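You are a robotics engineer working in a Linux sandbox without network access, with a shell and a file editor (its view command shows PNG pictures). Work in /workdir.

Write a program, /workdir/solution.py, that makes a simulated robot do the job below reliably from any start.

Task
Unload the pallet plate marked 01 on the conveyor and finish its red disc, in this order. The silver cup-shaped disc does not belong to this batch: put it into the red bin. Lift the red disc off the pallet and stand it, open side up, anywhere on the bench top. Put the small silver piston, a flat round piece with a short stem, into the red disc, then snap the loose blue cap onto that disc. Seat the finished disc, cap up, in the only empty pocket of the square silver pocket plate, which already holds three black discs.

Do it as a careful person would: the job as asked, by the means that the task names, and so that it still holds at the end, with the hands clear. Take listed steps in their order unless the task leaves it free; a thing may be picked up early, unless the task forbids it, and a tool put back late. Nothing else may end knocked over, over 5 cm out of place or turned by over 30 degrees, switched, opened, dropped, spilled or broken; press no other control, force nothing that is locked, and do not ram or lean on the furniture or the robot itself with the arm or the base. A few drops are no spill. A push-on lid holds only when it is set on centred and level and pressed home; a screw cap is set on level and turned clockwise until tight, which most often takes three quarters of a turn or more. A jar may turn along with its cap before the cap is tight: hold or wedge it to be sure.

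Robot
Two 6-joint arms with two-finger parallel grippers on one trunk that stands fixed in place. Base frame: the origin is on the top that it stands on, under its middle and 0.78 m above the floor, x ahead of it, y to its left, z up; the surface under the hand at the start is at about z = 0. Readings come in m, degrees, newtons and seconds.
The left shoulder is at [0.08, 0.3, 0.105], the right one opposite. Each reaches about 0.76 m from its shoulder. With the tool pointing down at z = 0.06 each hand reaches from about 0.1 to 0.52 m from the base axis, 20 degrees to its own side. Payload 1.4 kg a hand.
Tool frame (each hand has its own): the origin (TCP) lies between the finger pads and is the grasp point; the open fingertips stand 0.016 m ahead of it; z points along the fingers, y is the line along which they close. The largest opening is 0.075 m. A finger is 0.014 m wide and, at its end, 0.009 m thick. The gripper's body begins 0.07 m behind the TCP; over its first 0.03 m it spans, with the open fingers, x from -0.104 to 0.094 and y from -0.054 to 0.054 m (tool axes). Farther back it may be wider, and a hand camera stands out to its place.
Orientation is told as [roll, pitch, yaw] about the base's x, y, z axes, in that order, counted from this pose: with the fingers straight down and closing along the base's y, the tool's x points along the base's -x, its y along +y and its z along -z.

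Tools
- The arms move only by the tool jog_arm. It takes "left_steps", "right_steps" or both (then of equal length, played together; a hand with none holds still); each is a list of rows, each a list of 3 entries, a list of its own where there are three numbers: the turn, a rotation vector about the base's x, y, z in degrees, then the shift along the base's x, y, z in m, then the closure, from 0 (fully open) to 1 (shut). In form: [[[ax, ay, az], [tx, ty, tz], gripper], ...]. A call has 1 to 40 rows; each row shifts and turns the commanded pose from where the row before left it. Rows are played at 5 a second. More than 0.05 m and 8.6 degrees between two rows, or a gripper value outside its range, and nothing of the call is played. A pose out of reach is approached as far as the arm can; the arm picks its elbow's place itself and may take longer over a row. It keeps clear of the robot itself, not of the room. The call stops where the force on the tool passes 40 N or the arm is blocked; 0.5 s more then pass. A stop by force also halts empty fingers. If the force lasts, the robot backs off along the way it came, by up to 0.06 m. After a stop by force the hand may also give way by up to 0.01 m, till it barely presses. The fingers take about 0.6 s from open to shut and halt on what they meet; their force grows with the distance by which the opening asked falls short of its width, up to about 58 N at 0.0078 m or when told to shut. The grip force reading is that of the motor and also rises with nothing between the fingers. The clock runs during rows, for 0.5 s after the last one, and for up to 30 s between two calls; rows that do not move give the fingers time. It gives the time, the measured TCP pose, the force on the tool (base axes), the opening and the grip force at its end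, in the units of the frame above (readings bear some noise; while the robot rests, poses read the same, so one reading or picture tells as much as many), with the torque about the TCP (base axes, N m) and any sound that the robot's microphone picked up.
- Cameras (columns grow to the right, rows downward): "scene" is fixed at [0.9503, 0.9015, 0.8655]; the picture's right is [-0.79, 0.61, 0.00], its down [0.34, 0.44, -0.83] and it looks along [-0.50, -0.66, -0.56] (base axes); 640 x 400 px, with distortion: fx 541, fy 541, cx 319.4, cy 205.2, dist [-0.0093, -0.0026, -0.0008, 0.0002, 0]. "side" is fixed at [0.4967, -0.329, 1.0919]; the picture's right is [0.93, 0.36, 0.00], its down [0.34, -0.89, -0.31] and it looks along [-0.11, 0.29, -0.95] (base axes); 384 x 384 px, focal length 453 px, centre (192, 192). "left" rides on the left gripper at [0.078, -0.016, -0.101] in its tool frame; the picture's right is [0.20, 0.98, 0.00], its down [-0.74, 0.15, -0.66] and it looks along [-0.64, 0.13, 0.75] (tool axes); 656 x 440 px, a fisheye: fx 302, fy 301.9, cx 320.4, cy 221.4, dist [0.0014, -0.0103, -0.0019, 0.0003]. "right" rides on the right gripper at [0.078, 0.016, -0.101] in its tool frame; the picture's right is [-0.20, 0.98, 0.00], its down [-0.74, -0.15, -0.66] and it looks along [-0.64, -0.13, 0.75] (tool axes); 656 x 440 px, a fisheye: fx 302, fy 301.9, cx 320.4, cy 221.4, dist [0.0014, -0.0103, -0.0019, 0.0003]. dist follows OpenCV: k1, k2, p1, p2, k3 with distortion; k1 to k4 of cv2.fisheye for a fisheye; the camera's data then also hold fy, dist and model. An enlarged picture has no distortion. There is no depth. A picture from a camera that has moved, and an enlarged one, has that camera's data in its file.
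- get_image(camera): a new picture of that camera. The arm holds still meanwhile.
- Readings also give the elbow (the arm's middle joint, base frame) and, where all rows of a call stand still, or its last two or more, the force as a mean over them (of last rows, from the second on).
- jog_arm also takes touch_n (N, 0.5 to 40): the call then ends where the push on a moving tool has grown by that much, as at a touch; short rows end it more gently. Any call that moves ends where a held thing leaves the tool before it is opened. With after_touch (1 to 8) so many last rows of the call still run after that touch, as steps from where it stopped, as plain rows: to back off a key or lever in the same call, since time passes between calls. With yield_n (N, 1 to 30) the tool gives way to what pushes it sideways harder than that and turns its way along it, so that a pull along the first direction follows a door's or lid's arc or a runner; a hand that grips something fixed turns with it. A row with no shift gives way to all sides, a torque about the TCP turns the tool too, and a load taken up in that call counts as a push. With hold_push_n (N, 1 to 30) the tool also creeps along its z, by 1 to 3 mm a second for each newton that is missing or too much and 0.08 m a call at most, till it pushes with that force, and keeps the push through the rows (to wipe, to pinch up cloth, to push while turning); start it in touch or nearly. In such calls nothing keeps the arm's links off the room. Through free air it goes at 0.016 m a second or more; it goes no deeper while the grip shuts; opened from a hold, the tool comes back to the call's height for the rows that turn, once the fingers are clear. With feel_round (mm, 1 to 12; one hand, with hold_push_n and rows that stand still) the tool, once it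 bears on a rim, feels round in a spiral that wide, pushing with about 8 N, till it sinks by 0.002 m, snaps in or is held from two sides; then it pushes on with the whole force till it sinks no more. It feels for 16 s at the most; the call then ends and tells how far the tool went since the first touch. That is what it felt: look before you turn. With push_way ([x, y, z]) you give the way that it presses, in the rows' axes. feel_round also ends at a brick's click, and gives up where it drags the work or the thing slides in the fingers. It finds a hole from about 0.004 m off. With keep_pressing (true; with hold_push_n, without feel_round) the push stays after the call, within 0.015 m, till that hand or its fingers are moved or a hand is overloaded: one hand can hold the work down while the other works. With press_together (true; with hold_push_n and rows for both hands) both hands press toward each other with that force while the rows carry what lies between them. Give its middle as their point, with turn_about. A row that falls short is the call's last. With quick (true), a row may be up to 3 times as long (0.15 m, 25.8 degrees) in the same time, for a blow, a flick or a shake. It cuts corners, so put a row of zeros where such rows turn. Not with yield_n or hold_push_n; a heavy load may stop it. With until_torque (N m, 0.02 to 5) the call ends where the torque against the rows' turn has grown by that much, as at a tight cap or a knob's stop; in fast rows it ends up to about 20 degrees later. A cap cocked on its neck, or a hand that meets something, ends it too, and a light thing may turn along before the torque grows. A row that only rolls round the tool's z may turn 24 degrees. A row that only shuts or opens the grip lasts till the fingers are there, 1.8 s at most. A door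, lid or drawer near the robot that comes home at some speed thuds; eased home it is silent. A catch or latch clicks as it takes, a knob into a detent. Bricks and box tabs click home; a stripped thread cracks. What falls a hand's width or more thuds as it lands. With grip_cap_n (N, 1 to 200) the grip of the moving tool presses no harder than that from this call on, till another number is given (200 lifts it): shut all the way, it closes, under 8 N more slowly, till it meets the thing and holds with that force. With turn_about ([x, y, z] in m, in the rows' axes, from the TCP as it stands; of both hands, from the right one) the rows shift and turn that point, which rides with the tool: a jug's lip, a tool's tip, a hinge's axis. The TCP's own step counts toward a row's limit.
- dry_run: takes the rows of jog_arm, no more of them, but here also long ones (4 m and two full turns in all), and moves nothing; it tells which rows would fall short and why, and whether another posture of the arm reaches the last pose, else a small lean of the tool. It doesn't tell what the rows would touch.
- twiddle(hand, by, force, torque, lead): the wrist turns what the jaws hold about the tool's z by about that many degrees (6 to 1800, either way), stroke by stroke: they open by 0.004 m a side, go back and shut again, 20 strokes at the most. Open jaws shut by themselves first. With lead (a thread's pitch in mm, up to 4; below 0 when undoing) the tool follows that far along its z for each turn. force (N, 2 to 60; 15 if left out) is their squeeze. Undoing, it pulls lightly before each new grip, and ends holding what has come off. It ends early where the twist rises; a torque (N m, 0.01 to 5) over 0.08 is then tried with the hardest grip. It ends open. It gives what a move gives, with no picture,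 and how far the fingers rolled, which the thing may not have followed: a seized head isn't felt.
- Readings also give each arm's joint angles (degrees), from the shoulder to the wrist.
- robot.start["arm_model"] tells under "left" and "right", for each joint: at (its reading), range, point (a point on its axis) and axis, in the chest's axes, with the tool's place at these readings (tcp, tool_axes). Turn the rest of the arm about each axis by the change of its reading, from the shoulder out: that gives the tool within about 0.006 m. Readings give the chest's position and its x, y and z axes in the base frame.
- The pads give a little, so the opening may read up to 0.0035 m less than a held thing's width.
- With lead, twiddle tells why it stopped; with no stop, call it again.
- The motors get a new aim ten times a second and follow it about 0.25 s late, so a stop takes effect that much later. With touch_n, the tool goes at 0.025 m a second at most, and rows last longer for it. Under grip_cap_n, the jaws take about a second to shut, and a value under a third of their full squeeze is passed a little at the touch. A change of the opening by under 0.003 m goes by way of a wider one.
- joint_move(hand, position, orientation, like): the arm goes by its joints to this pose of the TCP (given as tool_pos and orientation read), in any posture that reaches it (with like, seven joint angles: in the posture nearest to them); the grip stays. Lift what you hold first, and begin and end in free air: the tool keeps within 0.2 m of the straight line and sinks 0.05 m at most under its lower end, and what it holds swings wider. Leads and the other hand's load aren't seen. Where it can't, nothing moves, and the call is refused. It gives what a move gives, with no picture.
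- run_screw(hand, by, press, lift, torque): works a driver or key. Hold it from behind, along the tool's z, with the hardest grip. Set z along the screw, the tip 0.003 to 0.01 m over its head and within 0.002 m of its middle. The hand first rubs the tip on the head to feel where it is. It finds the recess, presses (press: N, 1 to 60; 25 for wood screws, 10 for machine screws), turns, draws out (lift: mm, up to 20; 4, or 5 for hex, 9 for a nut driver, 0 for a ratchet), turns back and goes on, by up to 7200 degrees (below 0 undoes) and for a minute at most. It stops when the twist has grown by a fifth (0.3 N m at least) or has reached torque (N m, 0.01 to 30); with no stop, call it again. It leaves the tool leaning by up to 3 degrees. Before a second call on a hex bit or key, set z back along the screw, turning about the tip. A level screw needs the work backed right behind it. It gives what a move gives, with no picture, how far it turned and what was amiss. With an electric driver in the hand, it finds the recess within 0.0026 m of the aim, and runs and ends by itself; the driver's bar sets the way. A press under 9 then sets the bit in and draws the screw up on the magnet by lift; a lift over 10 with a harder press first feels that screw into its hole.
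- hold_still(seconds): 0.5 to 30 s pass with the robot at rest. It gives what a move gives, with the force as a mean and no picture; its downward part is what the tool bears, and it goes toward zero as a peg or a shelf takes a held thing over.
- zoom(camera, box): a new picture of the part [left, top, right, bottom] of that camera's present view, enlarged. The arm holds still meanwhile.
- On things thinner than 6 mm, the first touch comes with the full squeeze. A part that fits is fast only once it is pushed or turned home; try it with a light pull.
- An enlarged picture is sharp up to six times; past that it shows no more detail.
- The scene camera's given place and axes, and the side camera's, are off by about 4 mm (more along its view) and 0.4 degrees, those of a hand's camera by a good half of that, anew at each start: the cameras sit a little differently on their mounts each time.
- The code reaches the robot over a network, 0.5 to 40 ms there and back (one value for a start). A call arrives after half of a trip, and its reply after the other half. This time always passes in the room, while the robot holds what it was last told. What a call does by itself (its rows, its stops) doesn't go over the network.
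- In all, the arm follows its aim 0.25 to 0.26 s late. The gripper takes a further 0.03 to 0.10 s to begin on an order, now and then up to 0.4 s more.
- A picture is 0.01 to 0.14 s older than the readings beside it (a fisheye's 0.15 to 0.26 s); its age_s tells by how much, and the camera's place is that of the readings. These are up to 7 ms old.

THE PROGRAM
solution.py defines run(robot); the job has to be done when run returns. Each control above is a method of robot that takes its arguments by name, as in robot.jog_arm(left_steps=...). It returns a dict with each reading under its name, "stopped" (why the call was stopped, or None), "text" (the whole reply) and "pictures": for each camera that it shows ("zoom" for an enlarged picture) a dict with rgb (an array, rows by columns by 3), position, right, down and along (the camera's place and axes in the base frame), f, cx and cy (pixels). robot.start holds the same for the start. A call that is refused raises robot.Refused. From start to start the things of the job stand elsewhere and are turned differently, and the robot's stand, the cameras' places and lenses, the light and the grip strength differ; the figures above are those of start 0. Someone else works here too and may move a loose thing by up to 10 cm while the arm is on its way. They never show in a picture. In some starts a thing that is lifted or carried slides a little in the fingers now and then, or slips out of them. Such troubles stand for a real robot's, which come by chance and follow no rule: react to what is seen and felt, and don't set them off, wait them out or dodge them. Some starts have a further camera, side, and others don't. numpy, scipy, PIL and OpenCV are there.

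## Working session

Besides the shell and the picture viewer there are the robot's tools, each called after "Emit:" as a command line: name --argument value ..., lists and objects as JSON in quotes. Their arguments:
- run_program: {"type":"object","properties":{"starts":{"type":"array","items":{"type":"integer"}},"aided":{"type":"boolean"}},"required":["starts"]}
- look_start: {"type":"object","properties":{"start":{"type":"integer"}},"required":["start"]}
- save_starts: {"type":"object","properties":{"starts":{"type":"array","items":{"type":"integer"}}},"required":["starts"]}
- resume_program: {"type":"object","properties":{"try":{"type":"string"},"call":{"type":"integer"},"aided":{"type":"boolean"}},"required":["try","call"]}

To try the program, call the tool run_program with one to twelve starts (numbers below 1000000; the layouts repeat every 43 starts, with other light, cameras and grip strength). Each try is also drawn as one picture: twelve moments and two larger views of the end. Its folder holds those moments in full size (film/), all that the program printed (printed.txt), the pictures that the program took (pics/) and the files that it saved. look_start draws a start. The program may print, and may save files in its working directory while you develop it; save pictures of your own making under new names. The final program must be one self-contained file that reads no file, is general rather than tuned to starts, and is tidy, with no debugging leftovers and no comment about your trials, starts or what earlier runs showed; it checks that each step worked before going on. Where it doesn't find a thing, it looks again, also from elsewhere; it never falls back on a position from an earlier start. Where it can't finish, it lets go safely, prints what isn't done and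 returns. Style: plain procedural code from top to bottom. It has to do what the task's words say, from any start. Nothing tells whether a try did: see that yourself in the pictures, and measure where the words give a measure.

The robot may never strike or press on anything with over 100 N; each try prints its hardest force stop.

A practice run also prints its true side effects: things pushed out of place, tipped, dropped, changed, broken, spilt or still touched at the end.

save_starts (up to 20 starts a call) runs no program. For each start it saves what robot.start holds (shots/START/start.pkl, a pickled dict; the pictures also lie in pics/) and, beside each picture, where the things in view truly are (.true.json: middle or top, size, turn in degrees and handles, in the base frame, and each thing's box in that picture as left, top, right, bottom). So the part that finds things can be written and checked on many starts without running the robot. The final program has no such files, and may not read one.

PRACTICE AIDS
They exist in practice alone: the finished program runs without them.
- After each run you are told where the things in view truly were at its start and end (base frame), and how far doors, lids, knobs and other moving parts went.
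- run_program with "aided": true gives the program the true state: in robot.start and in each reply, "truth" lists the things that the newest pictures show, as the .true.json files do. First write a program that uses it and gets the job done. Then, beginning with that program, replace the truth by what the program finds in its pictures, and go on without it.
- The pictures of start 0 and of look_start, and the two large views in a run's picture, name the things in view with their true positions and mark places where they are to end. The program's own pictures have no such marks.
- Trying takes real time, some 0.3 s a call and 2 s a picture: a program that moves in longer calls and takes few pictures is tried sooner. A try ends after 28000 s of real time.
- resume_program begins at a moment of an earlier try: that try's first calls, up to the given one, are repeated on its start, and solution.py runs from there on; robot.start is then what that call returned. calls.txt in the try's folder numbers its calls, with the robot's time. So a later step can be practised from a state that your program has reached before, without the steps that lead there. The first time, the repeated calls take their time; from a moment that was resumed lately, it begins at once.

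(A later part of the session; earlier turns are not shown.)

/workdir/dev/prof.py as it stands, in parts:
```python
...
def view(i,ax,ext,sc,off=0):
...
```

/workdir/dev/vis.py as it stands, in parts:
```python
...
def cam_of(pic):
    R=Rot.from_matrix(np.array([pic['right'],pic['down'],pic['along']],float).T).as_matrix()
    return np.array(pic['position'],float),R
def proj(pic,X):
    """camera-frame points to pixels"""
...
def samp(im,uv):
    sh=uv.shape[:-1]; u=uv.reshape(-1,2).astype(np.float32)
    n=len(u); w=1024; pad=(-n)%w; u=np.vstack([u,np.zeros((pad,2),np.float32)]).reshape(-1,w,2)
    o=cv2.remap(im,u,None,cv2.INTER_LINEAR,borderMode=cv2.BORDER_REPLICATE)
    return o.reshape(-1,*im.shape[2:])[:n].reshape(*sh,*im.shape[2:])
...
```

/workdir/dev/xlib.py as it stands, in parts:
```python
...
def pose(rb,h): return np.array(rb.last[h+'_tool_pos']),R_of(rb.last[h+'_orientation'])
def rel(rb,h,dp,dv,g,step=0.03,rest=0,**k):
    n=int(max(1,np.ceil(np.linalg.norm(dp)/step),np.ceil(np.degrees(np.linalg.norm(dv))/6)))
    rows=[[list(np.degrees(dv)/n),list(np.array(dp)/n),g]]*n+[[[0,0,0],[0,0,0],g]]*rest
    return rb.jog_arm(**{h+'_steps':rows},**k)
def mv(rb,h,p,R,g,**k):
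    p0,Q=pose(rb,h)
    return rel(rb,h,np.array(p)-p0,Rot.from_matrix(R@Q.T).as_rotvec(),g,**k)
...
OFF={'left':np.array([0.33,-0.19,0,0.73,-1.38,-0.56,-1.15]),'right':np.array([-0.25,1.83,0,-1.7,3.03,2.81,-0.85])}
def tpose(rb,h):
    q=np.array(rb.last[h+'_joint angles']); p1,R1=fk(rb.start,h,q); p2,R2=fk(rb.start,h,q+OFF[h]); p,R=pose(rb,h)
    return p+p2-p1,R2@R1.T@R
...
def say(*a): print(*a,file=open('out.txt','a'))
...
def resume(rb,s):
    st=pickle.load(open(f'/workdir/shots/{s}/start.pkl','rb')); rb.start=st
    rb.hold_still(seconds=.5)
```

View /workdir/tmp/a.png

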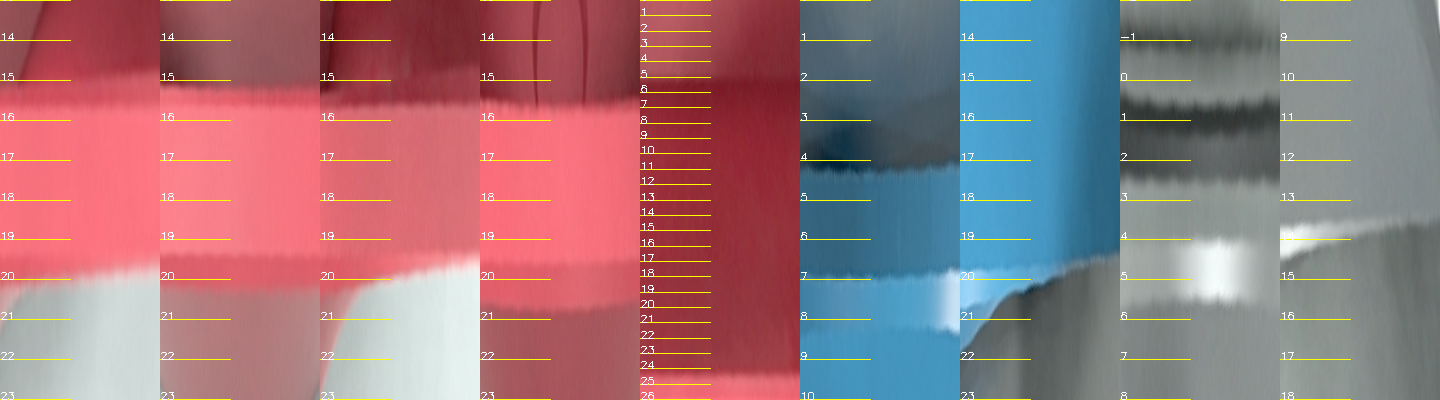

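```bash
cd /workdir; cat > dev/see.py <<'E'
MM=1e-3
UP=np.array([0.,0.,1.])
ANY,RED,BLUE,DARK,LIGHT=(0,0,0),(0,-1,0),(0,.7,-.7),(1,0,0),(-1,0,0)
RED_DISC=dict(size=20,arcs=[(19,1,-80,80,1,RED),(19,24,100,260,1,RED),(16,24,-70,70,-1,DARK)],sides=[(19.95,3,23,RED)])
CAP=dict(size=20,arcs=[(19.95,4.2,-80,80,0,BLUE),(19,7,100,260,1,BLUE)],sides=[])
PISTON=dict(size=14,arcs=[(13.5,3,-90,90,1,DARK),(14.2,3.7,-70,70,0,LIGHT),(13.2,5,110,250,1,ANY)],sides=[(3.6,8,15,ANY)])
def unit(v): return v/np.maximum(np.linalg.norm(v,axis=-1,keepdims=True),1e-12)
def pixels(view,X): return proj(view,(np.asarray(X)-view['eye'])@view['axes'])
def outline(shape,c,axis,eye):
    t=eye-c; u=t-axis*(t@axis); d=np.linalg.norm(u); u=u/d; v=np.cross(axis,u); P=[];T=[];K=[]
    for r,z,a0,a1,pad,kind in shape['arcs']:
        a=np.radians(np.linspace(a0,a1,max(4,int((a1-a0)*r/80))))[:,None]
        p=c+MM*(axis*z+r*(np.cos(a)*u+np.sin(a)*v)); t=np.cos(a)*v-np.sin(a)*u
        P.append(p+pad*MM*unit(np.cross(t,eye-p))); T.append(t); K+=[kind]*len(a)
    for r,z0,z1,kind in shape['sides']:
        z=np.arange(z0,z1,1.5)[:,None]
        for s in(1,-1):
            a=s*np.arccos(min(1,r*MM/d))
            P.append(c+MM*(axis*z+r*(np.cos(a)*u+np.sin(a)*v))); T.append(np.tile(s*axis,(len(z),1))); K+=[kind]*len(z)
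    return np.vstack(P),np.vstack(T),np.array(K,float)
def edge_pixels(view,P,T):
    u=pixels(view,P); d=unit(pixels(view,P+1e-4*T)-u)
    return u,np.c_[-d[:,1],d[:,0]]
def channels(rgb,blur):
    L=np.log(cv2.GaussianBlur(rgb.astype(np.float32),(0,0),blur)+12)
    return np.dstack([L.mean(2),L[...,0]-L[...,1],L[...,2]-L[...,1]])
def response(g,K):
    """g (N,M,3): step across each edge; K (N,3): the step expected, or zeros for any"""
    return np.where(K.any(1)[:,None],np.einsum('nmc,nc->nm',g,K),np.linalg.norm(g,axis=2))
def visible(view,u):
    H,W=view['rgb'].shape[:2]; i=np.clip(np.round(u).astype(int),0,[W-1,H-1])
    return (u[...,0]>2)&(u[...,0]<W-3)&(u[...,1]>2)&(u[...,1]<H-3)&(view['free'][i[...,1],i[...,0]]>0)
def locate(view,shape,guess,reach=15,depth=.08,axis=UP,tilt=0.0):
    eye=view['eye']; c=np.array(guess,float); mid=c+axis*MM*shape['arcs'][0][1]
    side=unit(np.cross(mid-eye,view['axes'][:,1])); vert=unit(np.cross(mid-eye,side))
    J=np.c_[pixels(view,mid+MM*side)-pixels(view,mid),pixels(view,mid+MM*vert)-pixels(view,mid)]
    scale=np.sqrt(abs(np.linalg.det(J))); k=min(1,1.6/scale)
    F=channels(cv2.resize(view['rgb'],None,fx=k,fy=k,interpolation=cv2.INTER_AREA),.9)
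    gx=cv2.Sobel(F,-1,1,0)/4; gy=cv2.Sobel(F,-1,0,1)/4
    m=int(reach*scale*k); S=np.stack(np.meshgrid(np.arange(-m,m+1),np.arange(-m,m+1)),-1).reshape(-1,2); S=S[np.hypot(*S.T)<=m]
    best=(-9,)
    for f in np.arange(-round(depth/.03),round(depth/.03)+1)*.03+1:
        cf=c+(mid-eye)*(f-1); P,T,K=outline(shape,cf,axis,eye); u,n=edge_pixels(view,P[::2],T[::2]); K=K[::2]
        U=u[:,None]+S[None]/k; ok=visible(view,U); U=(U+.5)*k-.5; a=samp(gx,U); b=samp(gy,U); n=n[:,None,:,None]
        across=response(a*n[:,:,0]+b*n[:,:,1],K); along=np.linalg.norm(a*n[:,:,1]-b*n[:,:,0],axis=2)
        sc=((across/(np.abs(across)+.05)-.6*along/(along+.05))*ok).sum(0)/len(u); j=sc.argmax()
        if sc[j]>best[0]: best=(sc[j],cf+f*MM*np.c_[side,vert]@np.linalg.solve(J,S[j]/k))
    F=channels(view['rgb'],max(.6,.12*scale)); e1=unit(np.cross(axis,[0,1,0])); e2=np.cross(axis,e1)
    x=np.r_[best[1]/MM,0,0]; lean=lambda x: unit(axis+np.radians(x[3])*e1+np.radians(x[4])*e2)
    step=max(.25,.05*scale); w=max(2,int(round(.2*scale/step)))
    for span in (1.5,1.0,.7,.5):
        P,T,K=outline(shape,x[:3]*MM,lean(x),eye); u,n=edge_pixels(view,P,T); m=int(max(span*scale,1.5)/step)+w
        s=np.arange(-m,m+1)*step; t=np.c_[n[:,1],-n[:,0]][:,None]
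        prof=sum(samp(F,u[:,None]+s[None,:,None]*n[:,None]+o*scale*t) for o in(-.3,0,.3))/3
        g=response(prof[:,2*w:]-prof[:,:-2*w],K); j=g.argmax(1); seen=visible(view,u)
        good=seen&(j>0)&(j<g.shape[1]-1)&(g.max(1)>.03)
        if good.sum()<12: return None
        e=u+s[w:-w][j][:,None]*n; wt=np.sqrt(g.max(1).clip(0)/(g.max(1).clip(0)+.05))
        def miss(x):
            d=((pixels(view,outline(shape,x[:3]*MM,lean(x),eye)[0])-e)*n).sum(1)/scale
            return np.r_[(d*wt)[good],x[3:]*.3/max(tilt,.01)/np.sqrt(1+(x[3:]/max(tilt,.01))**2*0)]
        sol=least_squares(miss,x,loss='soft_l1' if span>1.2 else 'cauchy',f_scale=span/3,x_scale=[1,1,1,max(tilt,.01),max(tilt,.01)],max_nfev=15); x=sol.x
    d=np.abs(sol.fun[:-2]/wt[good]); inl=d<max(.3,.6/scale)
    return dict(pos=x[:3]*MM,axis=lean(x),fit=inl.sum()/max(seen.sum(),.6*len(u)),score=best[0],rms=np.sqrt(np.mean(d[inl]**2)) if inl.any() else 9,u=pixels(view,outline(shape,x[:3]*MM,lean(x),eye)[0]),good=good)
def finger_mask(view,p,R,w):
    free=np.full(view['rgb'].shape[:2],255,np.uint8)
    cuts=[(18,-8,9,5),(-12,-32,9,11),(-60,-80,10,30)]
    for s in(1,-1):
        for a,b in zip(cuts,cuts[1:]):
            X=np.array([[x,s*(w/MM/2+y),z] for z,x0,x1,t in(a,b) for x in(x0,x1) for y in(-1,t)])*MM
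            cv2.fillConvexPoly(free,cv2.convexHull(np.clip(pixels(view,p+X@R.T),-3000,3000).astype(np.int32)),0)
    return free
def cover(view,c,axis,r,z0,z1):
    e1=unit(np.cross(axis,[0,1,0])); e2=np.cross(axis,e1); a=np.linspace(0,6.283,24)[:,None]
    X=np.vstack([c+MM*(axis*z+r*(np.cos(a)*e1+np.sin(a)*e2)) for z in(z0,z1)])
    free=view['free'].copy(); cv2.fillConvexPoly(free,cv2.convexHull(np.clip(pixels(view,X),-3000,3000).astype(np.int32)),0)
    return dict(view,free=free)
E
sed -i '1i from scipy.optimize import least_squares' dev/see.py
cat >> dev/xlib.py <<'E'
def mkview(rb,h,pic):
    c,Rc=cam_of(pic); p,R=pose(rb,h); p2,R2=tpose(rb,h); Q=R2@R.T
    v=dict(pic,eye=p2+Q@(c-p),axes=Q@Rc); v['free']=finger_mask(v,p2,R2,rb.last[h+'_gripper_width']); return v
def look(rb,h,box=(265,110,385,230)):
    r=rb.zoom(camera=h,box=list(box)); v=mkview(rb,h,r['pictures']['zoom']); v['truth']=r.get('truth'); return v
def draw(v,*fs):
    im=v['rgb'][:,:,::-1].copy(); im[v['free']==0]//=2
    for f in fs:
        if f:
            for u,g in zip(f['u'],f['good']): cv2.circle(im,tuple(np.round(u).astype(int)),2,(0,255,0) if g else (0,0,255),-1)
    return im
def show(f): return 'None' if not f else f"{np.round(f['pos']*1e3,1)} ax{np.round(np.degrees(f['axis'][:2]),1)} fit{f['fit']:.2f} sc{f['score']:.2f} rms{f['rms']:.2f}"
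E
cat > dev/t2.py <<'E'
for f in 'kin vis see xlib'.split(): exec(open(f'dev/{f}.py').read())
import time
L=pickle.load(open('runs/008_start28/log.pkl','rb'))
class B: pass
rb=B(); rb.start=pickle.load(open('shots/28/start.pkl','rb')); rb.last=dict(L[0][2]); V=[]
for n,k,r in L:
    rb.last.update(r)
    if n=='zoom': V.append((mkview(rb,k['camera'],r['pictures']['zoom']),tpose(rb,k['camera'])))
ims=[]
for i,(v,(p,R)) in enumerate(V):
    t=time.time()
    g=[.318,.094,0] if i<3 else p+R@G-.0135*Z if i<6 else [.25,-.172,0] if i<9 else p+R@G-.012*Z
    f=locate(v,PISTON if i<6 else CAP,g,tilt=3); print(i,show(f),np.round((f['pos']-p)@R*1e3,1),round(time.time()-t,2)); f2=None
    if i in(4,5):
        v=cover(v,f['pos'],Z,15.5,0,6); f2=locate(v,RED_DISC,[.242,-.007,0],tilt=3); print('   disc',show(f2))
    ims.append(draw(v,f,f2))
cv2.imwrite('tmp/a.png',cv2.resize(np.vstack([np.hstack([ims[i] for i in r]) for r in((0,2,4),(5,7,9))]),None,fx=.6,fy=.6,interpolation=cv2.INTER_AREA))
E
python3 dev/t2.py
```

```text
0 [317.1  95.4   2.9] ax[ 1.6 -0.8] fit0.90 sc0.46 rms0.12 [11.5  0.5 43.4] 0.29
1 [317.4  95.5   1.3] ax[ 0.9 -0.4] fit0.72 sc0.43 rms0.11 [ 5.3  0.8 20.7] 0.31
2 [316.   95.4   2.1] ax[ 0.9 -0.6] fit0.84 sc0.31 rms0.12 [ 5.9  0.  19.4] 0.4
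3 [318.   94.8  55.7] ax[ 2.7 -1.1] fit1.00 sc0.36 rms0.11 [ 5.8  0.  20.9] 0.39
4 [240.   -4.5  57.5] ax[ 1.  -1.4] fit1.00 sc0.39 rms0.10 [ 5.3  0.1 20.5] 0.37
   disc [242.9  -4.4   0.9] ax[ 0.5 -0.3] fit0.96 sc0.61 rms0.06
5 [242.8  -3.6  30.6] ax[ 0.7 -1. ] fit0.96 sc0.13 rms0.11 [ 5.2  0.1 20.7] 0.37
   disc [243.1  -4.2   0.9] ax[ 0.6 -0.3] fit0.94 sc0.42 rms0.05
6 [ 249.4 -169.7    3.8] ax[0.2 0.7] fit1.00 sc0.70 rms0.05 [ 7.1  2.5 42.8] 0.32
7 [ 249.4 -170.     3.4] ax[0.2 0.5] fit0.96 sc0.64 rms0.08 [ 3.3  1.5 17.2] 0.31
8 [ 250.2 -171.     3.4] ax[-1.   1.5] fit0.95 sc0.50 rms0.06 [ 4.8  0.6 18. ] 0.32
9 [ 246.8 -173.6   58.7] ax[-0.5  1.2] fit1.00 sc0.56 rms0.04 [ 4.6  0.4 17.9] 0.36
```

View /workdir/tmp/a.png

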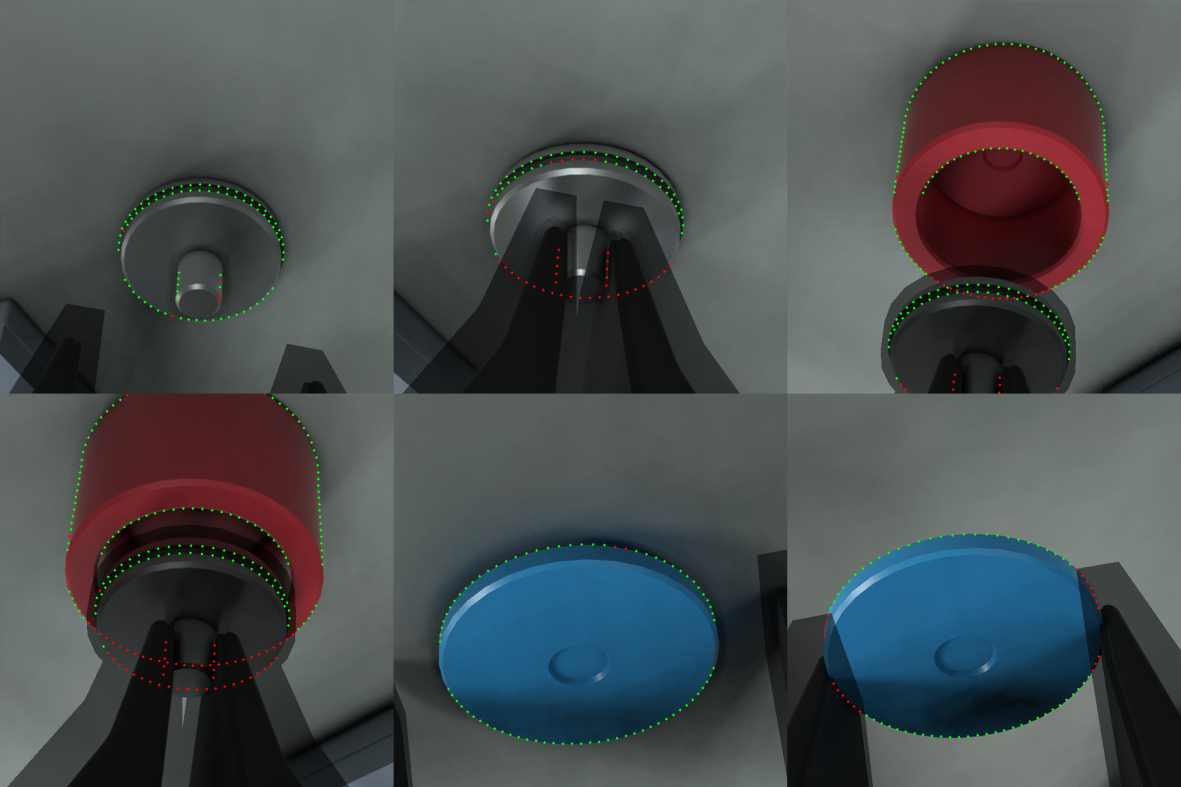

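```bash
cd /workdir; cat >> dev/xlib.py <<'E'
def pair(rb,h,shape,held,disc,r,z1):
    v=look(rb,h,(255,85,395,225)); p,R=tpose(rb,h)
    f=locate(v,shape,p+R@held,reach=4,depth=.03,tilt=3); f2=locate(cover(v,f['pos'],Z,r,0,z1),RED_DISC,disc,reach=8,depth=.03,tilt=3)
    return f,f2,(f['pos']-p)@R
def fine(rb,h,goal,g,tol=.0004):
    for i in range(6):
        d=goal-pose(rb,h)[0]
        if np.linalg.norm(d*[1,1,.3])<tol: break
        rel(rb,h,d*(1 if i==0 else .6),O,g,step=.004)
E
cat > dev/x6.py <<'E'
def go(rb):
    resume(rb,28); h='left'
    p0,R=pose(rb,h); d=R[:,2]*[1,1,0]; d/=np.linalg.norm(d); l=np.cross(Z,d); F=np.c_[d,l,Z]
    held=np.array([5.3,0,20.6])*1e-3; disc=np.array([.243,-.004,.001])
    for off in [(0,0),(1,0),(-1,0),(0,1),(2,0),(-2,0),(0,2),(0,-2),(3,0),(0,3)]:
        f,f2,held=pair(rb,h,PISTON,held,disc,15.5,6); disc=f2['pos']
        fine(rb,h,pose(rb,h)[0]+disc+F@np.array([*off,28])*1e-3-f['pos'],1)
        f,f2,held=pair(rb,h,PISTON,held,disc,15.5,6); disc=f2['pos']; a=(f['pos']-disc)@F*1e3; p1=pose(rb,h)[0]
        r=rel(rb,h,-.011*Z,O,1,step=.001,touch_n=3)
        try:
            f,f2,h2=pair(rb,h,PISTON,held,disc,15.5,6)
            say(off,'before',np.round(a,1),'after',np.round((f['pos']-f2['pos'])@F*1e3,1),'disc moved',np.round((f2['pos']-disc)@F*1e3,1),'hand',np.round((pose(rb,h)[0]-p1)@F*1e3,1),bool(r['stopped']),np.round(np.degrees(f['axis']@F)[:2],1),round(f['fit'],2))
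        except Exception as e: say(off,a,e,np.round((pose(rb,h)[0]-p1)@F*1e3,1))
        rel(rb,h,(p1[2]+.002-pose(rb,h)[0][2])*Z,O,1,step=.003)
E
cat dev/kin.py dev/vis.py dev/see.py dev/xlib.py dev/x6.py > solution.py
```

```text
(no output)
```

Emit:
resume_program --try "runs/008_start28" --call 85

```text
start 28: the program ran to its end; ended at 144 s after 90 calls; force stops 0; side effects: cap is still touched; piston is still touched; picture: runs/010_start28/film.png
truly, at the start (base frame, m): disc middle [0.564, -0.015, 0.161], turned 0.0 degrees; rejects bin middle [0.405, -0.27, 0.025], turned 131.0 degrees; disc middle [0.564, 0.111, 0.161], turned 0.0 degrees; work bench top [0.225, 0.4, 0.0], turned 0.0 degrees; piston middle [0.318, 0.094, 0.008], turned 139.0 degrees; silver plate second pocket top [0.347, 0.021, 0.008], turned 0.0 degrees; conveyor stop button middle [0.432, 0.399, 0.06], slid to -0.0 (shut 0.0, open 0.004); emergency stop middle [0.49, 0.399, 0.081], slid to 0.0 (shut 0.0, open 0.008); conveyor start button middle [0.432, 0.438, 0.06], slid to -0.0 (shut 0.0, open 0.004); belt speed dial middle [0.441, 0.485, 0.064], turned to 0.0 degrees (shut -45.0, open 45.0); parts scale middle [0.588, -0.35, 0.009], turned 0.0 degrees; cap middle [0.25, -0.172, 0.004], turned 0.0 degrees; destination switch middle [0.443, 0.553, 0.064], turned to -45.0 degrees (shut -45.0, open 45.0); disc middle [0.413, -0.045, 0.019], turned 0.0 degrees; disc middle [0.347, -0.045, 0.019], turned 0.0 degrees; main switch middle [0.496, 0.553, 0.064], turned to 90.0 degrees (shut 0.0, open 90.0)
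truly, at the end (base frame, m): disc middle [0.404, -0.26, 0.016], turned -25.0 degrees; rejects bin middle [0.406, -0.268, 0.025], turned 131.0 degrees; disc middle [0.242, -0.008, 0.013], turned -43.0 degrees; work bench top [0.225, 0.4, 0.0], turned 0.0 degrees; piston middle [0.245, -0.007, 0.035], turned 118.0 degrees; silver plate second pocket top [0.347, 0.021, 0.008], turned 0.0 degrees; cap middle [0.247, -0.175, 0.059], turned 0.0 degrees; disc middle [0.347, -0.045, 0.019], turned 0.0 degrees; pocket plate middle [0.38, -0.012, 0.008], turned 0.0 degrees; cap middle [0.413, 0.021, 0.031], turned 0.0 degrees; disc middle [0.413, 0.021, 0.019], turned 0.0 degrees; disc middle [0.413, -0.045, 0.019], turned 0.0 degrees; pallet plate middle [0.595, 0.048, 0.13], turned -1.0 degrees; parts scale middle [0.588, -0.35, 0.009], turned 0.0 degrees; conveyor stop button middle [0.432, 0.399, 0.06], slid to -0.0 (shut 0.0, open 0.004)
truly, parts that move: conveyor stop button slides from 0 (shut) to 4 (open) mm: -0 at the start, -0 to -0 on the way, -0 at the end; emergency stop slides from 0 (shut) to 8 (open) mm: 0 at the start, 0 to 0 on the way, 0 at the end; conveyor start button slides from 0 (shut) to 4 (open) mm: -0 at the start, -0 to -0 on the way, -0 at the end; belt speed dial turns from -45 (shut) to 45 (open) degrees: 0 at the start, 0 to 0 on the way, 0 at the end; destination switch turns from -45 (shut) to 45 (open) degrees: -45 at the start, -45 to -45 on the way, -45 at the end; main switch turns from 0 (shut) to 90 (open) degrees: 90 at the start, 90 to 90 on the way, 90 at the end
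```

```bash
cd /workdir; cat runs/010_start28/out.txt | tr -s ' '
```

```text
(0, 0) before [-6.9 -0.6 29.3] after [ 0.8 0.8 27. ] disc moved [-1.3 0.1 -0.4] hand [ 1.2 -0.1 -1.5] True [0.5 0.1] 0.96
(1, 0) before [ 1. 0.5 27.9] after [ 2. -0.2 27. ] disc moved [-0.2 0.7 0.1] hand [ 0.8 -0.3 -0.9] True [0.7 0. ] 0.96
(-1, 0) before [-3.4 0.9 22.4] after [-2.6 -0.5 28.3] disc moved [ 0.1 0.9 -0.1] hand [-0.8 0.6 -1.5] True [-16.4 6.3] 0.67
(0, 1) before [ 6. 1.1 26.8] after [ 5.9 1.1 26.8] disc moved [0.4 0. 0.3] hand [ 0.4 -0.1 0.5] True [0.2 0.1] 0.96
(2, 0) before [ 2.7 1.4 27.6] after [ 1.4 1.4 26.9] disc moved [ 0.6 0.2 -0.1] hand [-0.5 -0. -0.9] True [0.4 0. ] 0.98
(-2, 0) before [-8. -0.9 30. ] after [-8.5 -1. 31.8] disc moved [ 0.1 -0.3 -0.3] hand [ 0.7 -0.4 -2. ] True [0.3 3.7] 0.53
(0, 2) before [ 2.5 2.1 27.1] after [ 3. 2.2 27. ] disc moved [ 0. -0. -0.1] hand [ 0.4 -0.1 -0.1] True [ 0.3 -0.3] 0.96
(0, -2) before [-0.5 -0.5 27.9] after [-5. -1. 27.8] disc moved [ 0.1 -0.1 -0.2] hand [-0.2 -0.8 -1.1] True [ 3.5 -3.4] 0.54
(3, 0) before [ 2.5 -0.5 28.4] after [ 2.5 0.8 28. ] disc moved [ 0.1 -0.3 0.1] hand [-0.3 0.7 -0.4] True [0.4 0. ] 0.96
(0, 3) before [ 0.3 2.7 28.8] after [-4.3 0.3 26. ] disc moved [ 0.1 -0.3 -0.1] hand [-0.4 0.1 -2.6] True [ 2.3 -1.7] 0.6
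```

```bash
cd /workdir; cat > dev/t3.py <<'E'
for f in 'kin vis see xlib'.split(): exec(open(f'dev/{f}.py').read())
def views(run,s):
    L=pickle.load(open(run+'/log.pkl','rb'))
    class B: pass
    rb=B(); rb.start=pickle.load(open(f'shots/{s}/start.pkl','rb')); rb.last=dict(L[0][2]); V=[]
    for n,k,r in L:
        rb.last.update(r)
        if n=='zoom' and k['camera'] in OFF: V.append((mkview(rb,k['camera'],r['pictures']['zoom']),tpose(rb,k['camera'])))
    return V
if __name__=='__main__':
  V=views('runs/010_start28',28)
  ims=[cv2.resize(V[i][0]['rgb'][250:550,130:530,::-1],None,fx=1.3,fy=1.3,interpolation=cv2.INTER_CUBIC) for i in (2,5,8,17,23,29)]
  im=np.vstack([np.hstack(ims[:3]),np.hstack(ims[3:])])
  cv2.imwrite('tmp/a.png',(255*(im/255)**.6).astype(np.uint8))
E
python3 dev/t3.py
```

```text
(no output)
```

View /workdir/tmp/a.png

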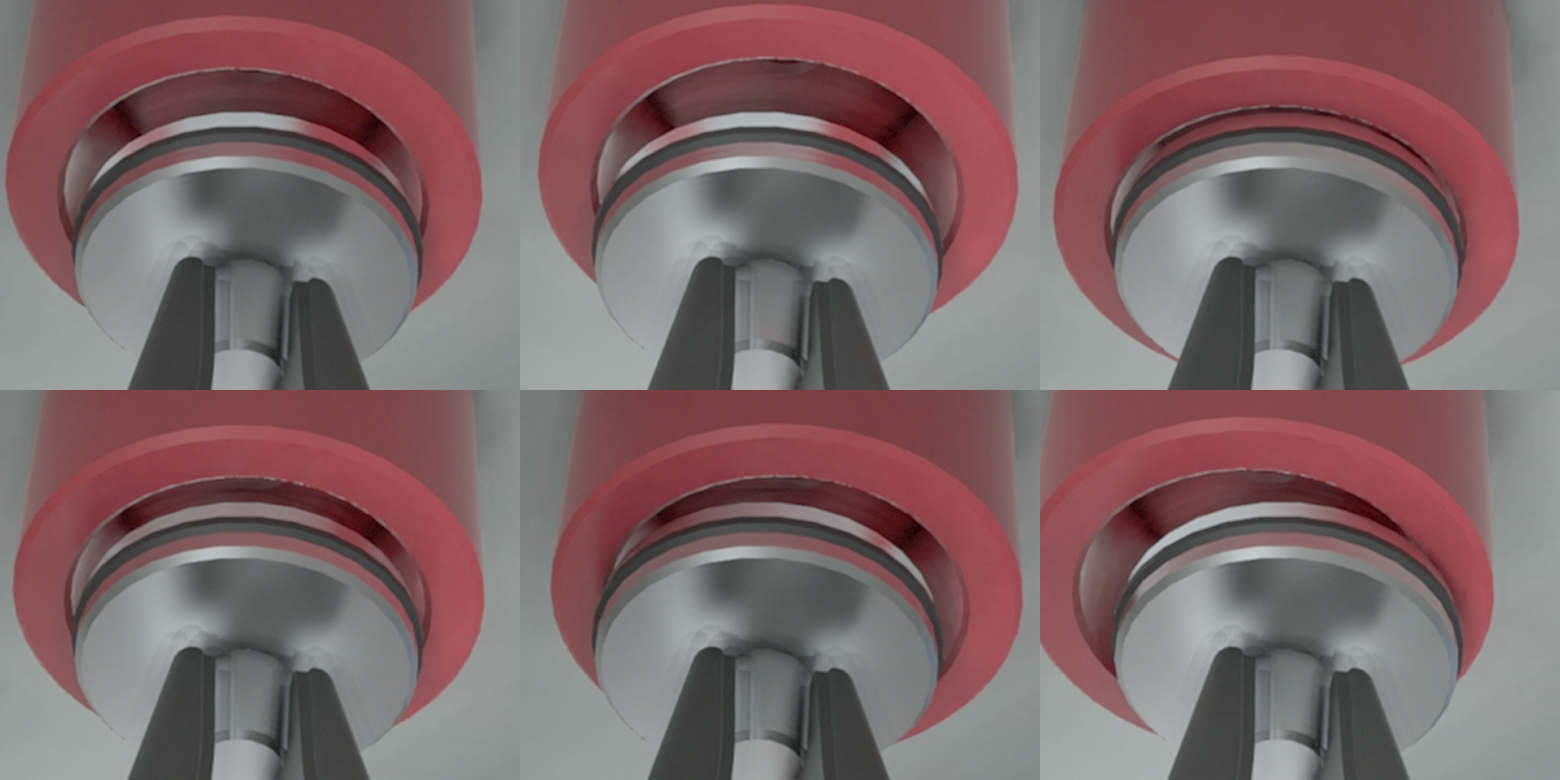

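```bash
cd /workdir; sed -i 's/^PISTON=.*/PISTON=dict(size=14,arcs=[(13.75,3.1,-90,90,1,DARK),(14.45,3.8,-70,70,0,LIGHT),(13.45,5.1,110,250,1,ANY)],sides=[(3.7,8,15,ANY)])/' dev/see.py
cat > dev/t4.py <<'E'
exec(open('dev/t3.py').read().split('if __name__')[0])
V=views('runs/008_start28',28)
for i in range(5):
    v,(p,R)=V[i]; f=locate(v,PISTON,[.318,.094,0] if i<3 else p+R@G-.0135*Z,tilt=3); print(show(f),np.round((f['pos']-p)@R*1e3,2))
    if i==3: held=(f['pos']-p)@R
for v,(p,R) in views('runs/010_start28',28)[2::3]:
    c=p+R@held; f=locate(cover(v,c,Z,15.5,0,6),RED_DISC,[.243,-.004,0],tilt=3); print(np.round((c-f['pos'])*1e3,1))
E
python3 dev/t4.py
cat > dev/x6.py <<'E'
def go(rb):
    resume(rb,28); h='left'
    p0,R=pose(rb,h); d=R[:,2]*[1,1,0]; d/=np.linalg.norm(d); l=np.cross(Z,d); F=np.c_[d,l,Z]
    held=np.array([4.3,0.2,22.9])*1e-3; disc=np.array([.243,-.004,.001])
    def see():
        v=look(rb,h,(255,85,395,225)); p,R=tpose(rb,h); c=p+R@held
        return c,locate(cover(v,c,Z,15.5,0,6),RED_DISC,disc,reach=8,depth=.03,tilt=3)['pos']
    for off in [(0,0),(0,0),(1,0),(-1,0),(0,1),(2,0),(-2,0),(0,2),(0,-1.5)]:
        c,disc=see()
        fine(rb,h,pose(rb,h)[0]+disc+F@np.array([*off,27])*1e-3-c,1)
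        c,disc=see(); a=(c-disc)@F*1e3; p1=pose(rb,h)[0]
        r=rel(rb,h,-.010*Z,O,1,step=.001,touch_n=4)
        c2,d2=see()
        say(off,'before',np.round(a,1),'after',np.round((c2-d2)@F*1e3,1),'disc moved',np.round((d2-disc)@F*1e3,1),'hand',np.round((pose(rb,h)[0]-p1)@F*1e3,1),bool(r['stopped']))
        rel(rb,h,(p1[2]+.003-pose(rb,h)[0][2])*Z,O,1,step=.003)
E
cat dev/kin.py dev/vis.py dev/see.py dev/xlib.py dev/x6.py > solution.py
```

```text
[318.7  94.5   0.7] ax[ 1.5 -0.6] fit0.85 sc0.44 rms0.12 [10.33  0.81 46.02]
[ 3.189e+02  9.480e+01 -3.000e-01] ax[ 0.9 -0.4] fit0.72 sc0.45 rms0.11 [ 4.18  1.14 22.65]
[3.177e+02 9.450e+01 2.000e-01] ax[ 1.  -0.8] fit0.82 sc0.28 rms0.12 [ 4.56  0.33 21.85]
[319.6  93.9  54. ] ax[ 2.7 -1. ] fit1.00 sc0.34 rms0.12 [ 4.5   0.31 23.11]
[241.2  -5.9  55.7] ax[ 1.1 -1.4] fit1.00 sc0.38 rms0.11 [ 4.05  0.37 22.62]
[ 2.3 -1.6 23.7]
[ 1.8 -3.  23.7]
[-0.8  1.5 23.6]
[ 5.4 -5.4 23.9]
[ 2.8 -1.5 23.7]
[ 0.7  0.3 23.9]
[ 4.  -1.8 23.7]
[-0.3 -1.4 23.7]
[ 2.9 -2.5 24.8]
[ 3.   0.9 23.6]
```

```bash
cd /workdir; python3 - <<'E'
s=open('dev/x6.py').read()
s=s.replace("c=p+R@held\n","c=p+R@held\n        f=locate(v,PISTON,c,reach=1.2,depth=0,tilt=1); say('      held',np.round((f['pos']-p)@R*1e3,1),round(f['fit'],2))\n        if f['fit']>.8: c=f['pos']\n")
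open('dev/x6.py','w').write(s)
E
cat dev/kin.py dev/vis.py dev/see.py dev/xlib.py dev/x6.py > solution.py
```

```text
(no output)
```

Emit:
resume_program --try "runs/008_start28" --call 85

```text
start 28: the program ran to its end; ended at 141 s after 83 calls; force stops 0; side effects: cap is still touched; piston is still touched; picture: runs/011_start28/film.png
truly, at the start (base frame, m): disc middle [0.564, -0.015, 0.161], turned 0.0 degrees; rejects bin middle [0.405, -0.27, 0.025], turned 131.0 degrees; disc middle [0.564, 0.111, 0.161], turned 0.0 degrees; work bench top [0.225, 0.4, 0.0], turned 0.0 degrees; piston middle [0.318, 0.094, 0.008], turned 139.0 degrees; silver plate second pocket top [0.347, 0.021, 0.008], turned 0.0 degrees; conveyor stop button middle [0.432, 0.399, 0.06], slid to -0.0 (shut 0.0, open 0.004); emergency stop middle [0.49, 0.399, 0.081], slid to 0.0 (shut 0.0, open 0.008); conveyor start button middle [0.432, 0.438, 0.06], slid to -0.0 (shut 0.0, open 0.004); belt speed dial middle [0.441, 0.485, 0.064], turned to 0.0 degrees (shut -45.0, open 45.0); parts scale middle [0.588, -0.35, 0.009], turned 0.0 degrees; cap middle [0.25, -0.172, 0.004], turned 0.0 degrees; destination switch middle [0.443, 0.553, 0.064], turned to -45.0 degrees (shut -45.0, open 45.0); disc middle [0.413, -0.045, 0.019], turned 0.0 degrees; disc middle [0.347, -0.045, 0.019], turned 0.0 degrees; main switch middle [0.496, 0.553, 0.064], turned to 90.0 degrees (shut 0.0, open 90.0)
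truly, at the end (base frame, m): disc middle [0.404, -0.26, 0.016], turned -25.0 degrees; rejects bin middle [0.406, -0.268, 0.025], turned 131.0 degrees; disc middle [0.241, -0.008, 0.013], turned -43.0 degrees; work bench top [0.225, 0.4, 0.0], turned 0.0 degrees; piston middle [0.241, -0.008, 0.036], turned 118.0 degrees; silver plate second pocket top [0.347, 0.021, 0.008], turned 0.0 degrees; cap middle [0.247, -0.175, 0.059], turned 0.0 degrees; disc middle [0.347, -0.045, 0.019], turned 0.0 degrees; pocket plate middle [0.38, -0.012, 0.008], turned 0.0 degrees; cap middle [0.413, 0.021, 0.031], turned 0.0 degrees; disc middle [0.413, 0.021, 0.019], turned 0.0 degrees; disc middle [0.413, -0.045, 0.019], turned 0.0 degrees; pallet plate middle [0.595, 0.048, 0.13], turned -1.0 degrees; parts scale middle [0.588, -0.35, 0.009], turned 0.0 degrees; conveyor stop button middle [0.432, 0.399, 0.06], slid to -0.0 (shut 0.0, open 0.004)
truly, parts that move: conveyor stop button slides from 0 (shut) to 4 (open) mm: -0 at the start, -0 to -0 on the way, -0 at the end; emergency stop slides from 0 (shut) to 8 (open) mm: 0 at the start, 0 to 0 on the way, 0 at the end; conveyor start button slides from 0 (shut) to 4 (open) mm: -0 at the start, -0 to -0 on the way, -0 at the end; belt speed dial turns from -45 (shut) to 45 (open) degrees: 0 at the start, 0 to 0 on the way, 0 at the end; destination switch turns from -45 (shut) to 45 (open) degrees: -45 at the start, -45 to -45 on the way, -45 at the end; main switch turns from 0 (shut) to 90 (open) degrees: 90 at the start, 90 to 90 on the way, 90 at the end
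```

```bash
cd /workdir; grep -v held runs/011_start28/out.txt | tr -s ' '; grep held runs/011_start28/out.txt | tr -s ' ' | tr -d '\n' | sed 's/held//g'
```

```text
(0, 0) before [-0.7 1.2 27.6] after [-0.9 0.9 24. ] disc moved [-0.2 0.3 -0.4] hand [-0.3 -0.1 -2.1] True
(0, 0) before [-0.9 0.4 27.6] after [ 0.5 0.5 25.2] disc moved [-0.1 0.5 0.2] hand [ 1. 0.5 -1.6] True
(1, 0) before [ 1.7 0.3 28.6] after [ 1.8 0.2 25.4] disc moved [ 0.1 -0.2 -0.1] hand [ 0.8 -0.1 -3. ] True
(-1, 0) before [-2.1 0.1 28.2] after [-0.5 0.2 23.9] disc moved [ 0.1 0. -0.1] hand [ 1.4 0. -2.5] True
(0, 1) before [ 0. -0.3 28.2] after [-0.1 -0.3 25.9] disc moved [ 0.1 -0.2 -0.1] hand [ 0.3 -0.1 -2.6] True
(2, 0) before [ 1.5 0.3 28.6] after [ 3. 0.1 23.9] disc moved [-0.1 0.2 0.3] hand [ 1. 0.3 -2.7] True
(-2, 0) before [-2.2 0.3 26.3] after [-3.1 0.6 23.9] disc moved [-0. 0.6 -0.1] hand [-0.8 0.9 -2.5] True
(0, 2) before [ 0.1 0.9 27. ] after [ 0.6 0.9 24. ] disc moved [-0.2 -0.9 0.2] hand [ 0.5 -0.6 -1.2] True
(0, -1.5) before [-0.3 -0.6 27.5] after [-1. -0.7 23.9] disc moved [ 0.2 -0.1 -0.2] hand [-0.7 -0.3 -2.1] True
  [ 3.6 0.4 22. ] 0.98  [ 3.7 0.1 21.1] 0.96  [ 4.8 0. 21.3] 0.72  [ 3.7 0.1 21.7] 0.96  [ 4. 0.5 21. ] 0.96  [ 3.9 0.5 21.6] 0.84  [ 3.8 0.3 21.4] 0.96  [ 3.5 0.3 21.4] 0.98  [ 4.2 0.1 21.5] 0.9  [ 3.4 0.5 21.8] 1.0  [ 4.1 0.1 21. ] 0.95  [ 5.9 -0.8 21.3] 0.78  [ 3.9 0.2 21.3] 0.96  [ 3.8 0.3 21.1] 0.96  [ 4.1 0.1 20.9] 0.89  [ 4.5 0.3 23.7] 0.51  [ 4.1 0.4 21.2] 0.96  [ 6.3 -0.2 20.8] 0.64  [ 4. 0.4 21.2] 0.98  [ 4.7 0.4 24.2] 0.63  [ 3.6 0.3 22.6] 0.64  [ 4.2 0.4 21.2] 0.98  [ 3.7 0.6 21.5] 0.96  [ 5.7 0.1 22.5] 0.53  [ 3.9 0.5 21.6] 1.0  [ 4. 0.1 21.2] 0.96  [ 4. 0. 22.9] 0.67
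```

```bash
cd /workdir; cat > dev/x7.py <<'E'
def go(rb):
    resume(rb,28); h='left'
    p0,R0_=pose(rb,h); d=R0_[:,2]*[1,1,0]; d/=np.linalg.norm(d); l=np.cross(Z,d); F=np.c_[d,l,Z]
    held=np.array([3.9,0.3,21.6])*1e-3; disc=np.array([.243,-.004,.001]); ax=Z@tpose(rb,h)[1]
    def see():
        v=look(rb,h,(255,85,395,225)); p,R=tpose(rb,h); c=p+R@held
        return c,locate(cover(v,c,R@ax,15.5,0,6),RED_DISC,disc,reach=10,depth=.03,tilt=3)['pos']
    def rep(tag,r=None):
        c2,d2=see(); say(tag,np.round((c2-d2)@F*1e3,1),'disc moved',np.round((d2-disc)@F*1e3,1),r and r['stopped'],r and [l for l in r['text'].split('\n') if not l.startswith(('left_','right_','chest','time_s','left joints','right joints','stopped'))])
    def up():
        for i in range(2): mv(rb,h,pose(rb,h)[0]*[1,1,0]+(p0[2]+.002)*Z,R0_,1,step=.003)
    for off,al in [((0,0),20),((0,1.5),20),((1.5,-1.5),20),((0,0),-15),((0,1.5),-15)]:
        s=np.sign(al); a=np.radians(al)
        rel(rb,h,.003*Z,-l*a,1,turn_about=list(tpose(rb,h)[1]@held))
        for i in range(2):
            c,disc=see(); R=tpose(rb,h)[1]; n=R@ax; low=c+.0147*unit(-Z+n*n[2])
            fine(rb,h,pose(rb,h)[0]+disc+F@np.array([off[0]-s*10,off[1],27])*1e-3-low,1)
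        c,disc=see(); rep(f'tilt {off} {al}')
        rows=[[[0,0,0],list(-.001*Z),1]]*4+[[[0,0,0],list(-s*.001*d-.0002*Z),1]]*7
        r=rb.jog_arm(left_steps=rows,touch_n=8); rep('  dragged',r)
        R=tpose(rb,h)[1]; n=R@ax
        rows=[[list(l*al/10),list(-s*.0003*d-.0004*Z),1]]*10+[[[0,0,0],list(-.001*Z),1]]*3
        r=rb.jog_arm(left_steps=rows,touch_n=8,turn_about=list(R@held+.0147*unit(-Z+n*n[2]))); rep('  level',r)
        up()
    for off in [(0,0),(1.2,0),(0,1.2)]:
        c,disc=see()
        fine(rb,h,pose(rb,h)[0]+disc+F@np.array([*off,27])*1e-3-c,1); c,disc=see(); rep(f'spiral {off}')
        r=rb.jog_arm(left_steps=[[[0,0,0],[0,0,0],1]]*10,hold_push_n=6,feel_round=2.5,push_way=[0,0,-1]); rep('   ',r)
        up()
E
cat dev/kin.py dev/vis.py dev/see.py dev/xlib.py dev/x7.py > solution.py
```

```text
(no output)
```

Emit:
resume_program --try "runs/008_start28" --call 85

```text
start 28: the program ran to its end; ended at 203 s after 124 calls; force stops 0; side effects: disc pallet is still touched; cap is still touched; piston is still touched; picture: runs/012_start28/film.png
truly, at the start (base frame, m): disc middle [0.564, -0.015, 0.161], turned 0.0 degrees; rejects bin middle [0.405, -0.27, 0.025], turned 131.0 degrees; disc middle [0.564, 0.111, 0.161], turned 0.0 degrees; work bench top [0.225, 0.4, 0.0], turned 0.0 degrees; piston middle [0.318, 0.094, 0.008], turned 139.0 degrees; silver plate second pocket top [0.347, 0.021, 0.008], turned 0.0 degrees; conveyor stop button middle [0.432, 0.399, 0.06], slid to -0.0 (shut 0.0, open 0.004); emergency stop middle [0.49, 0.399, 0.081], slid to 0.0 (shut 0.0, open 0.008); conveyor start button middle [0.432, 0.438, 0.06], slid to -0.0 (shut 0.0, open 0.004); belt speed dial middle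 [0.441, 0.485, 0.064], turned to 0.0 degrees (shut -45.0, open 45.0); parts scale middle [0.588, -0.35, 0.009], turned 0.0 degrees; cap middle [0.25, -0.172, 0.004], turned 0.0 degrees; destination switch middle [0.443, 0.553, 0.064], turned to -45.0 degrees (shut -45.0, open 45.0); disc middle [0.413, -0.045, 0.019], turned 0.0 degrees; disc middle [0.347, -0.045, 0.019], turned 0.0 degrees; main switch middle [0.496, 0.553, 0.064], turned to 90.0 degrees (shut 0.0, open 90.0)
truly, at the end (base frame, m): disc middle [0.404, -0.26, 0.016], turned -25.0 degrees; rejects bin middle [0.406, -0.268, 0.025], turned 131.0 degrees; disc middle [0.229, 0.008, 0.034], turned -39.0 degrees; work bench top [0.225, 0.4, 0.0], turned 0.0 degrees; piston middle [0.229, 0.009, 0.039], turned 110.0 degrees; silver plate second pocket top [0.347, 0.021, 0.008], turned 0.0 degrees; cap middle [0.248, -0.175, 0.06], turned 0.0 degrees; disc middle [0.347, -0.045, 0.019], turned 0.0 degrees; pocket plate middle [0.38, -0.012, 0.008], turned 0.0 degrees; cap middle [0.413, 0.021, 0.031], turned 0.0 degrees; disc middle [0.413, 0.021, 0.019], turned 0.0 degrees; disc middle [0.413, -0.045, 0.019], turned 0.0 degrees; pallet plate middle [0.595, 0.048, 0.13], turned -1.0 degrees; parts scale middle [0.588, -0.35, 0.009], turned 0.0 degrees; conveyor stop button middle [0.432, 0.399, 0.06], slid to -0.0 (shut 0.0, open 0.004)
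truly, parts that move: conveyor stop button slides from 0 (shut) to 4 (open) mm: -0 at the start, -0 to -0 on the way, -0 at the end; emergency stop slides from 0 (shut) to 8 (open) mm: 0 at the start, 0 to 0 on the way, 0 at the end; conveyor start button slides from 0 (shut) to 4 (open) mm: -0 at the start, -0 to -0 on the way, -0 at the end; belt speed dial turns from -45 (shut) to 45 (open) degrees: 0 at the start, 0 to 0 on the way, 0 at the end; destination switch turns from -45 (shut) to 45 (open) degrees: -45 at the start, -45 to -45 on the way, -45 at the end; main switch turns from 0 (shut) to 90 (open) degrees: 90 at the start, 90 to 90 on the way, 90 at the end
```

```bash
cd /workdir; cat runs/012_start28/out.txt | tr -s ' ' | cut -c1-330
```

```text
tilt (0, 0) 20 [ 4.6 -0.6 32.8] disc moved [ 0. -0. 0.] None None
 dragged [-0.2 0.4 25.4] disc moved [-3.1 -1.3 0.4] None []
 level [ 0.9 0.3 24.2] disc moved [-0.5 -0.3 0.6] stopped in row 8 (left hand): the force on the tool changed by as much as was asked; the commanded pose now lies on the row's line, as far along as the tool got []
tilt (0, 1.5) 20 [ 4. 0.4 31.4] disc moved [ 0. -0. 0.] None None
 dragged [-0.3 0.8 26.3] disc moved [-2.9 -0.1 0.1] None []
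 level [ 0. 0. 15.3] disc moved [-4.1 1. 0.6] None []
tilt (1.5, -1.5) 20 [ 5.6 -2.3 31.6] disc moved [-0. 0. 0.] None None
 dragged [ 0.4 -0.8 27. ] disc moved [-0.9 -1.6 0. ] None []
 level [-0.1 0.1 14. ] disc moved [-2. -2.4 0.5] None []
tilt (0, 0) -15 [-4.6 -0.1 28.7] disc moved [ 0. 0. -0.] None None
 dragged [-4.2 0.4 25.5] disc moved [-0.2 0.4 -0.3] None []
 level [-3.6 0.3 25.4] disc moved [-0.3 -0.7 -0.8] stopped in row 6 (left hand): the force on the tool changed by as much as was asked; the commanded pose now lies on the row's line, as far along as the tool got []
tilt (0, 1.5) -15 [-5.3 2.5 28.4] disc moved [-0. -0. -0.] None None
 dragged [-5.2 2.7 27.3] disc moved [-0.2 -0.3 0.2] None []
 level [-4. 2.9 25. ] disc moved [-0.2 -1.1 -0.3] stopped in row 9 (left hand): the force on the tool changed by as much as was asked; the commanded pose now lies on the row's line, as far along as the tool got []
spiral (0, 0) [-0.1 0.6 27.1] disc moved [-0.1 0.1 0. ] None None
 [ 1. 0.1 15.5] disc moved [-5.9 -2.1 -0.3] stopped in row 10 (left hand): it sank and bears again, or is held from two sides; the commanded pose is now the measured one ['the left tool went since the first touch: [-0.0049, 0.0024, -0.0091]']
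spiral (1.2, 0) [ 1.3 -0.7 27.8] disc moved [-0. -0. 0.] None None
 [-0.5 -0. 7.2] disc moved [-6.9 -0. 0. ] stopped in row 10 (left hand): it sank and bears again, or is held from two sides; the commanded pose is now the measured one ['the left tool went since the first touch: [-0.0051, 0.0095, -0.019]']
spiral (0, 1.2) [-0.3 0.8 28.3] disc moved [-0.6 0. -0. ] None None
 [-1.7 0.2 8.3] disc moved [0.2 2.1 0.2] stopped in row 10 (left hand): it sank and bears again, or is held from two sides; the commanded pose is now the measured one ['the left tool went since the first touch: [-0.0004, 0.0022, -0.0154]']
```

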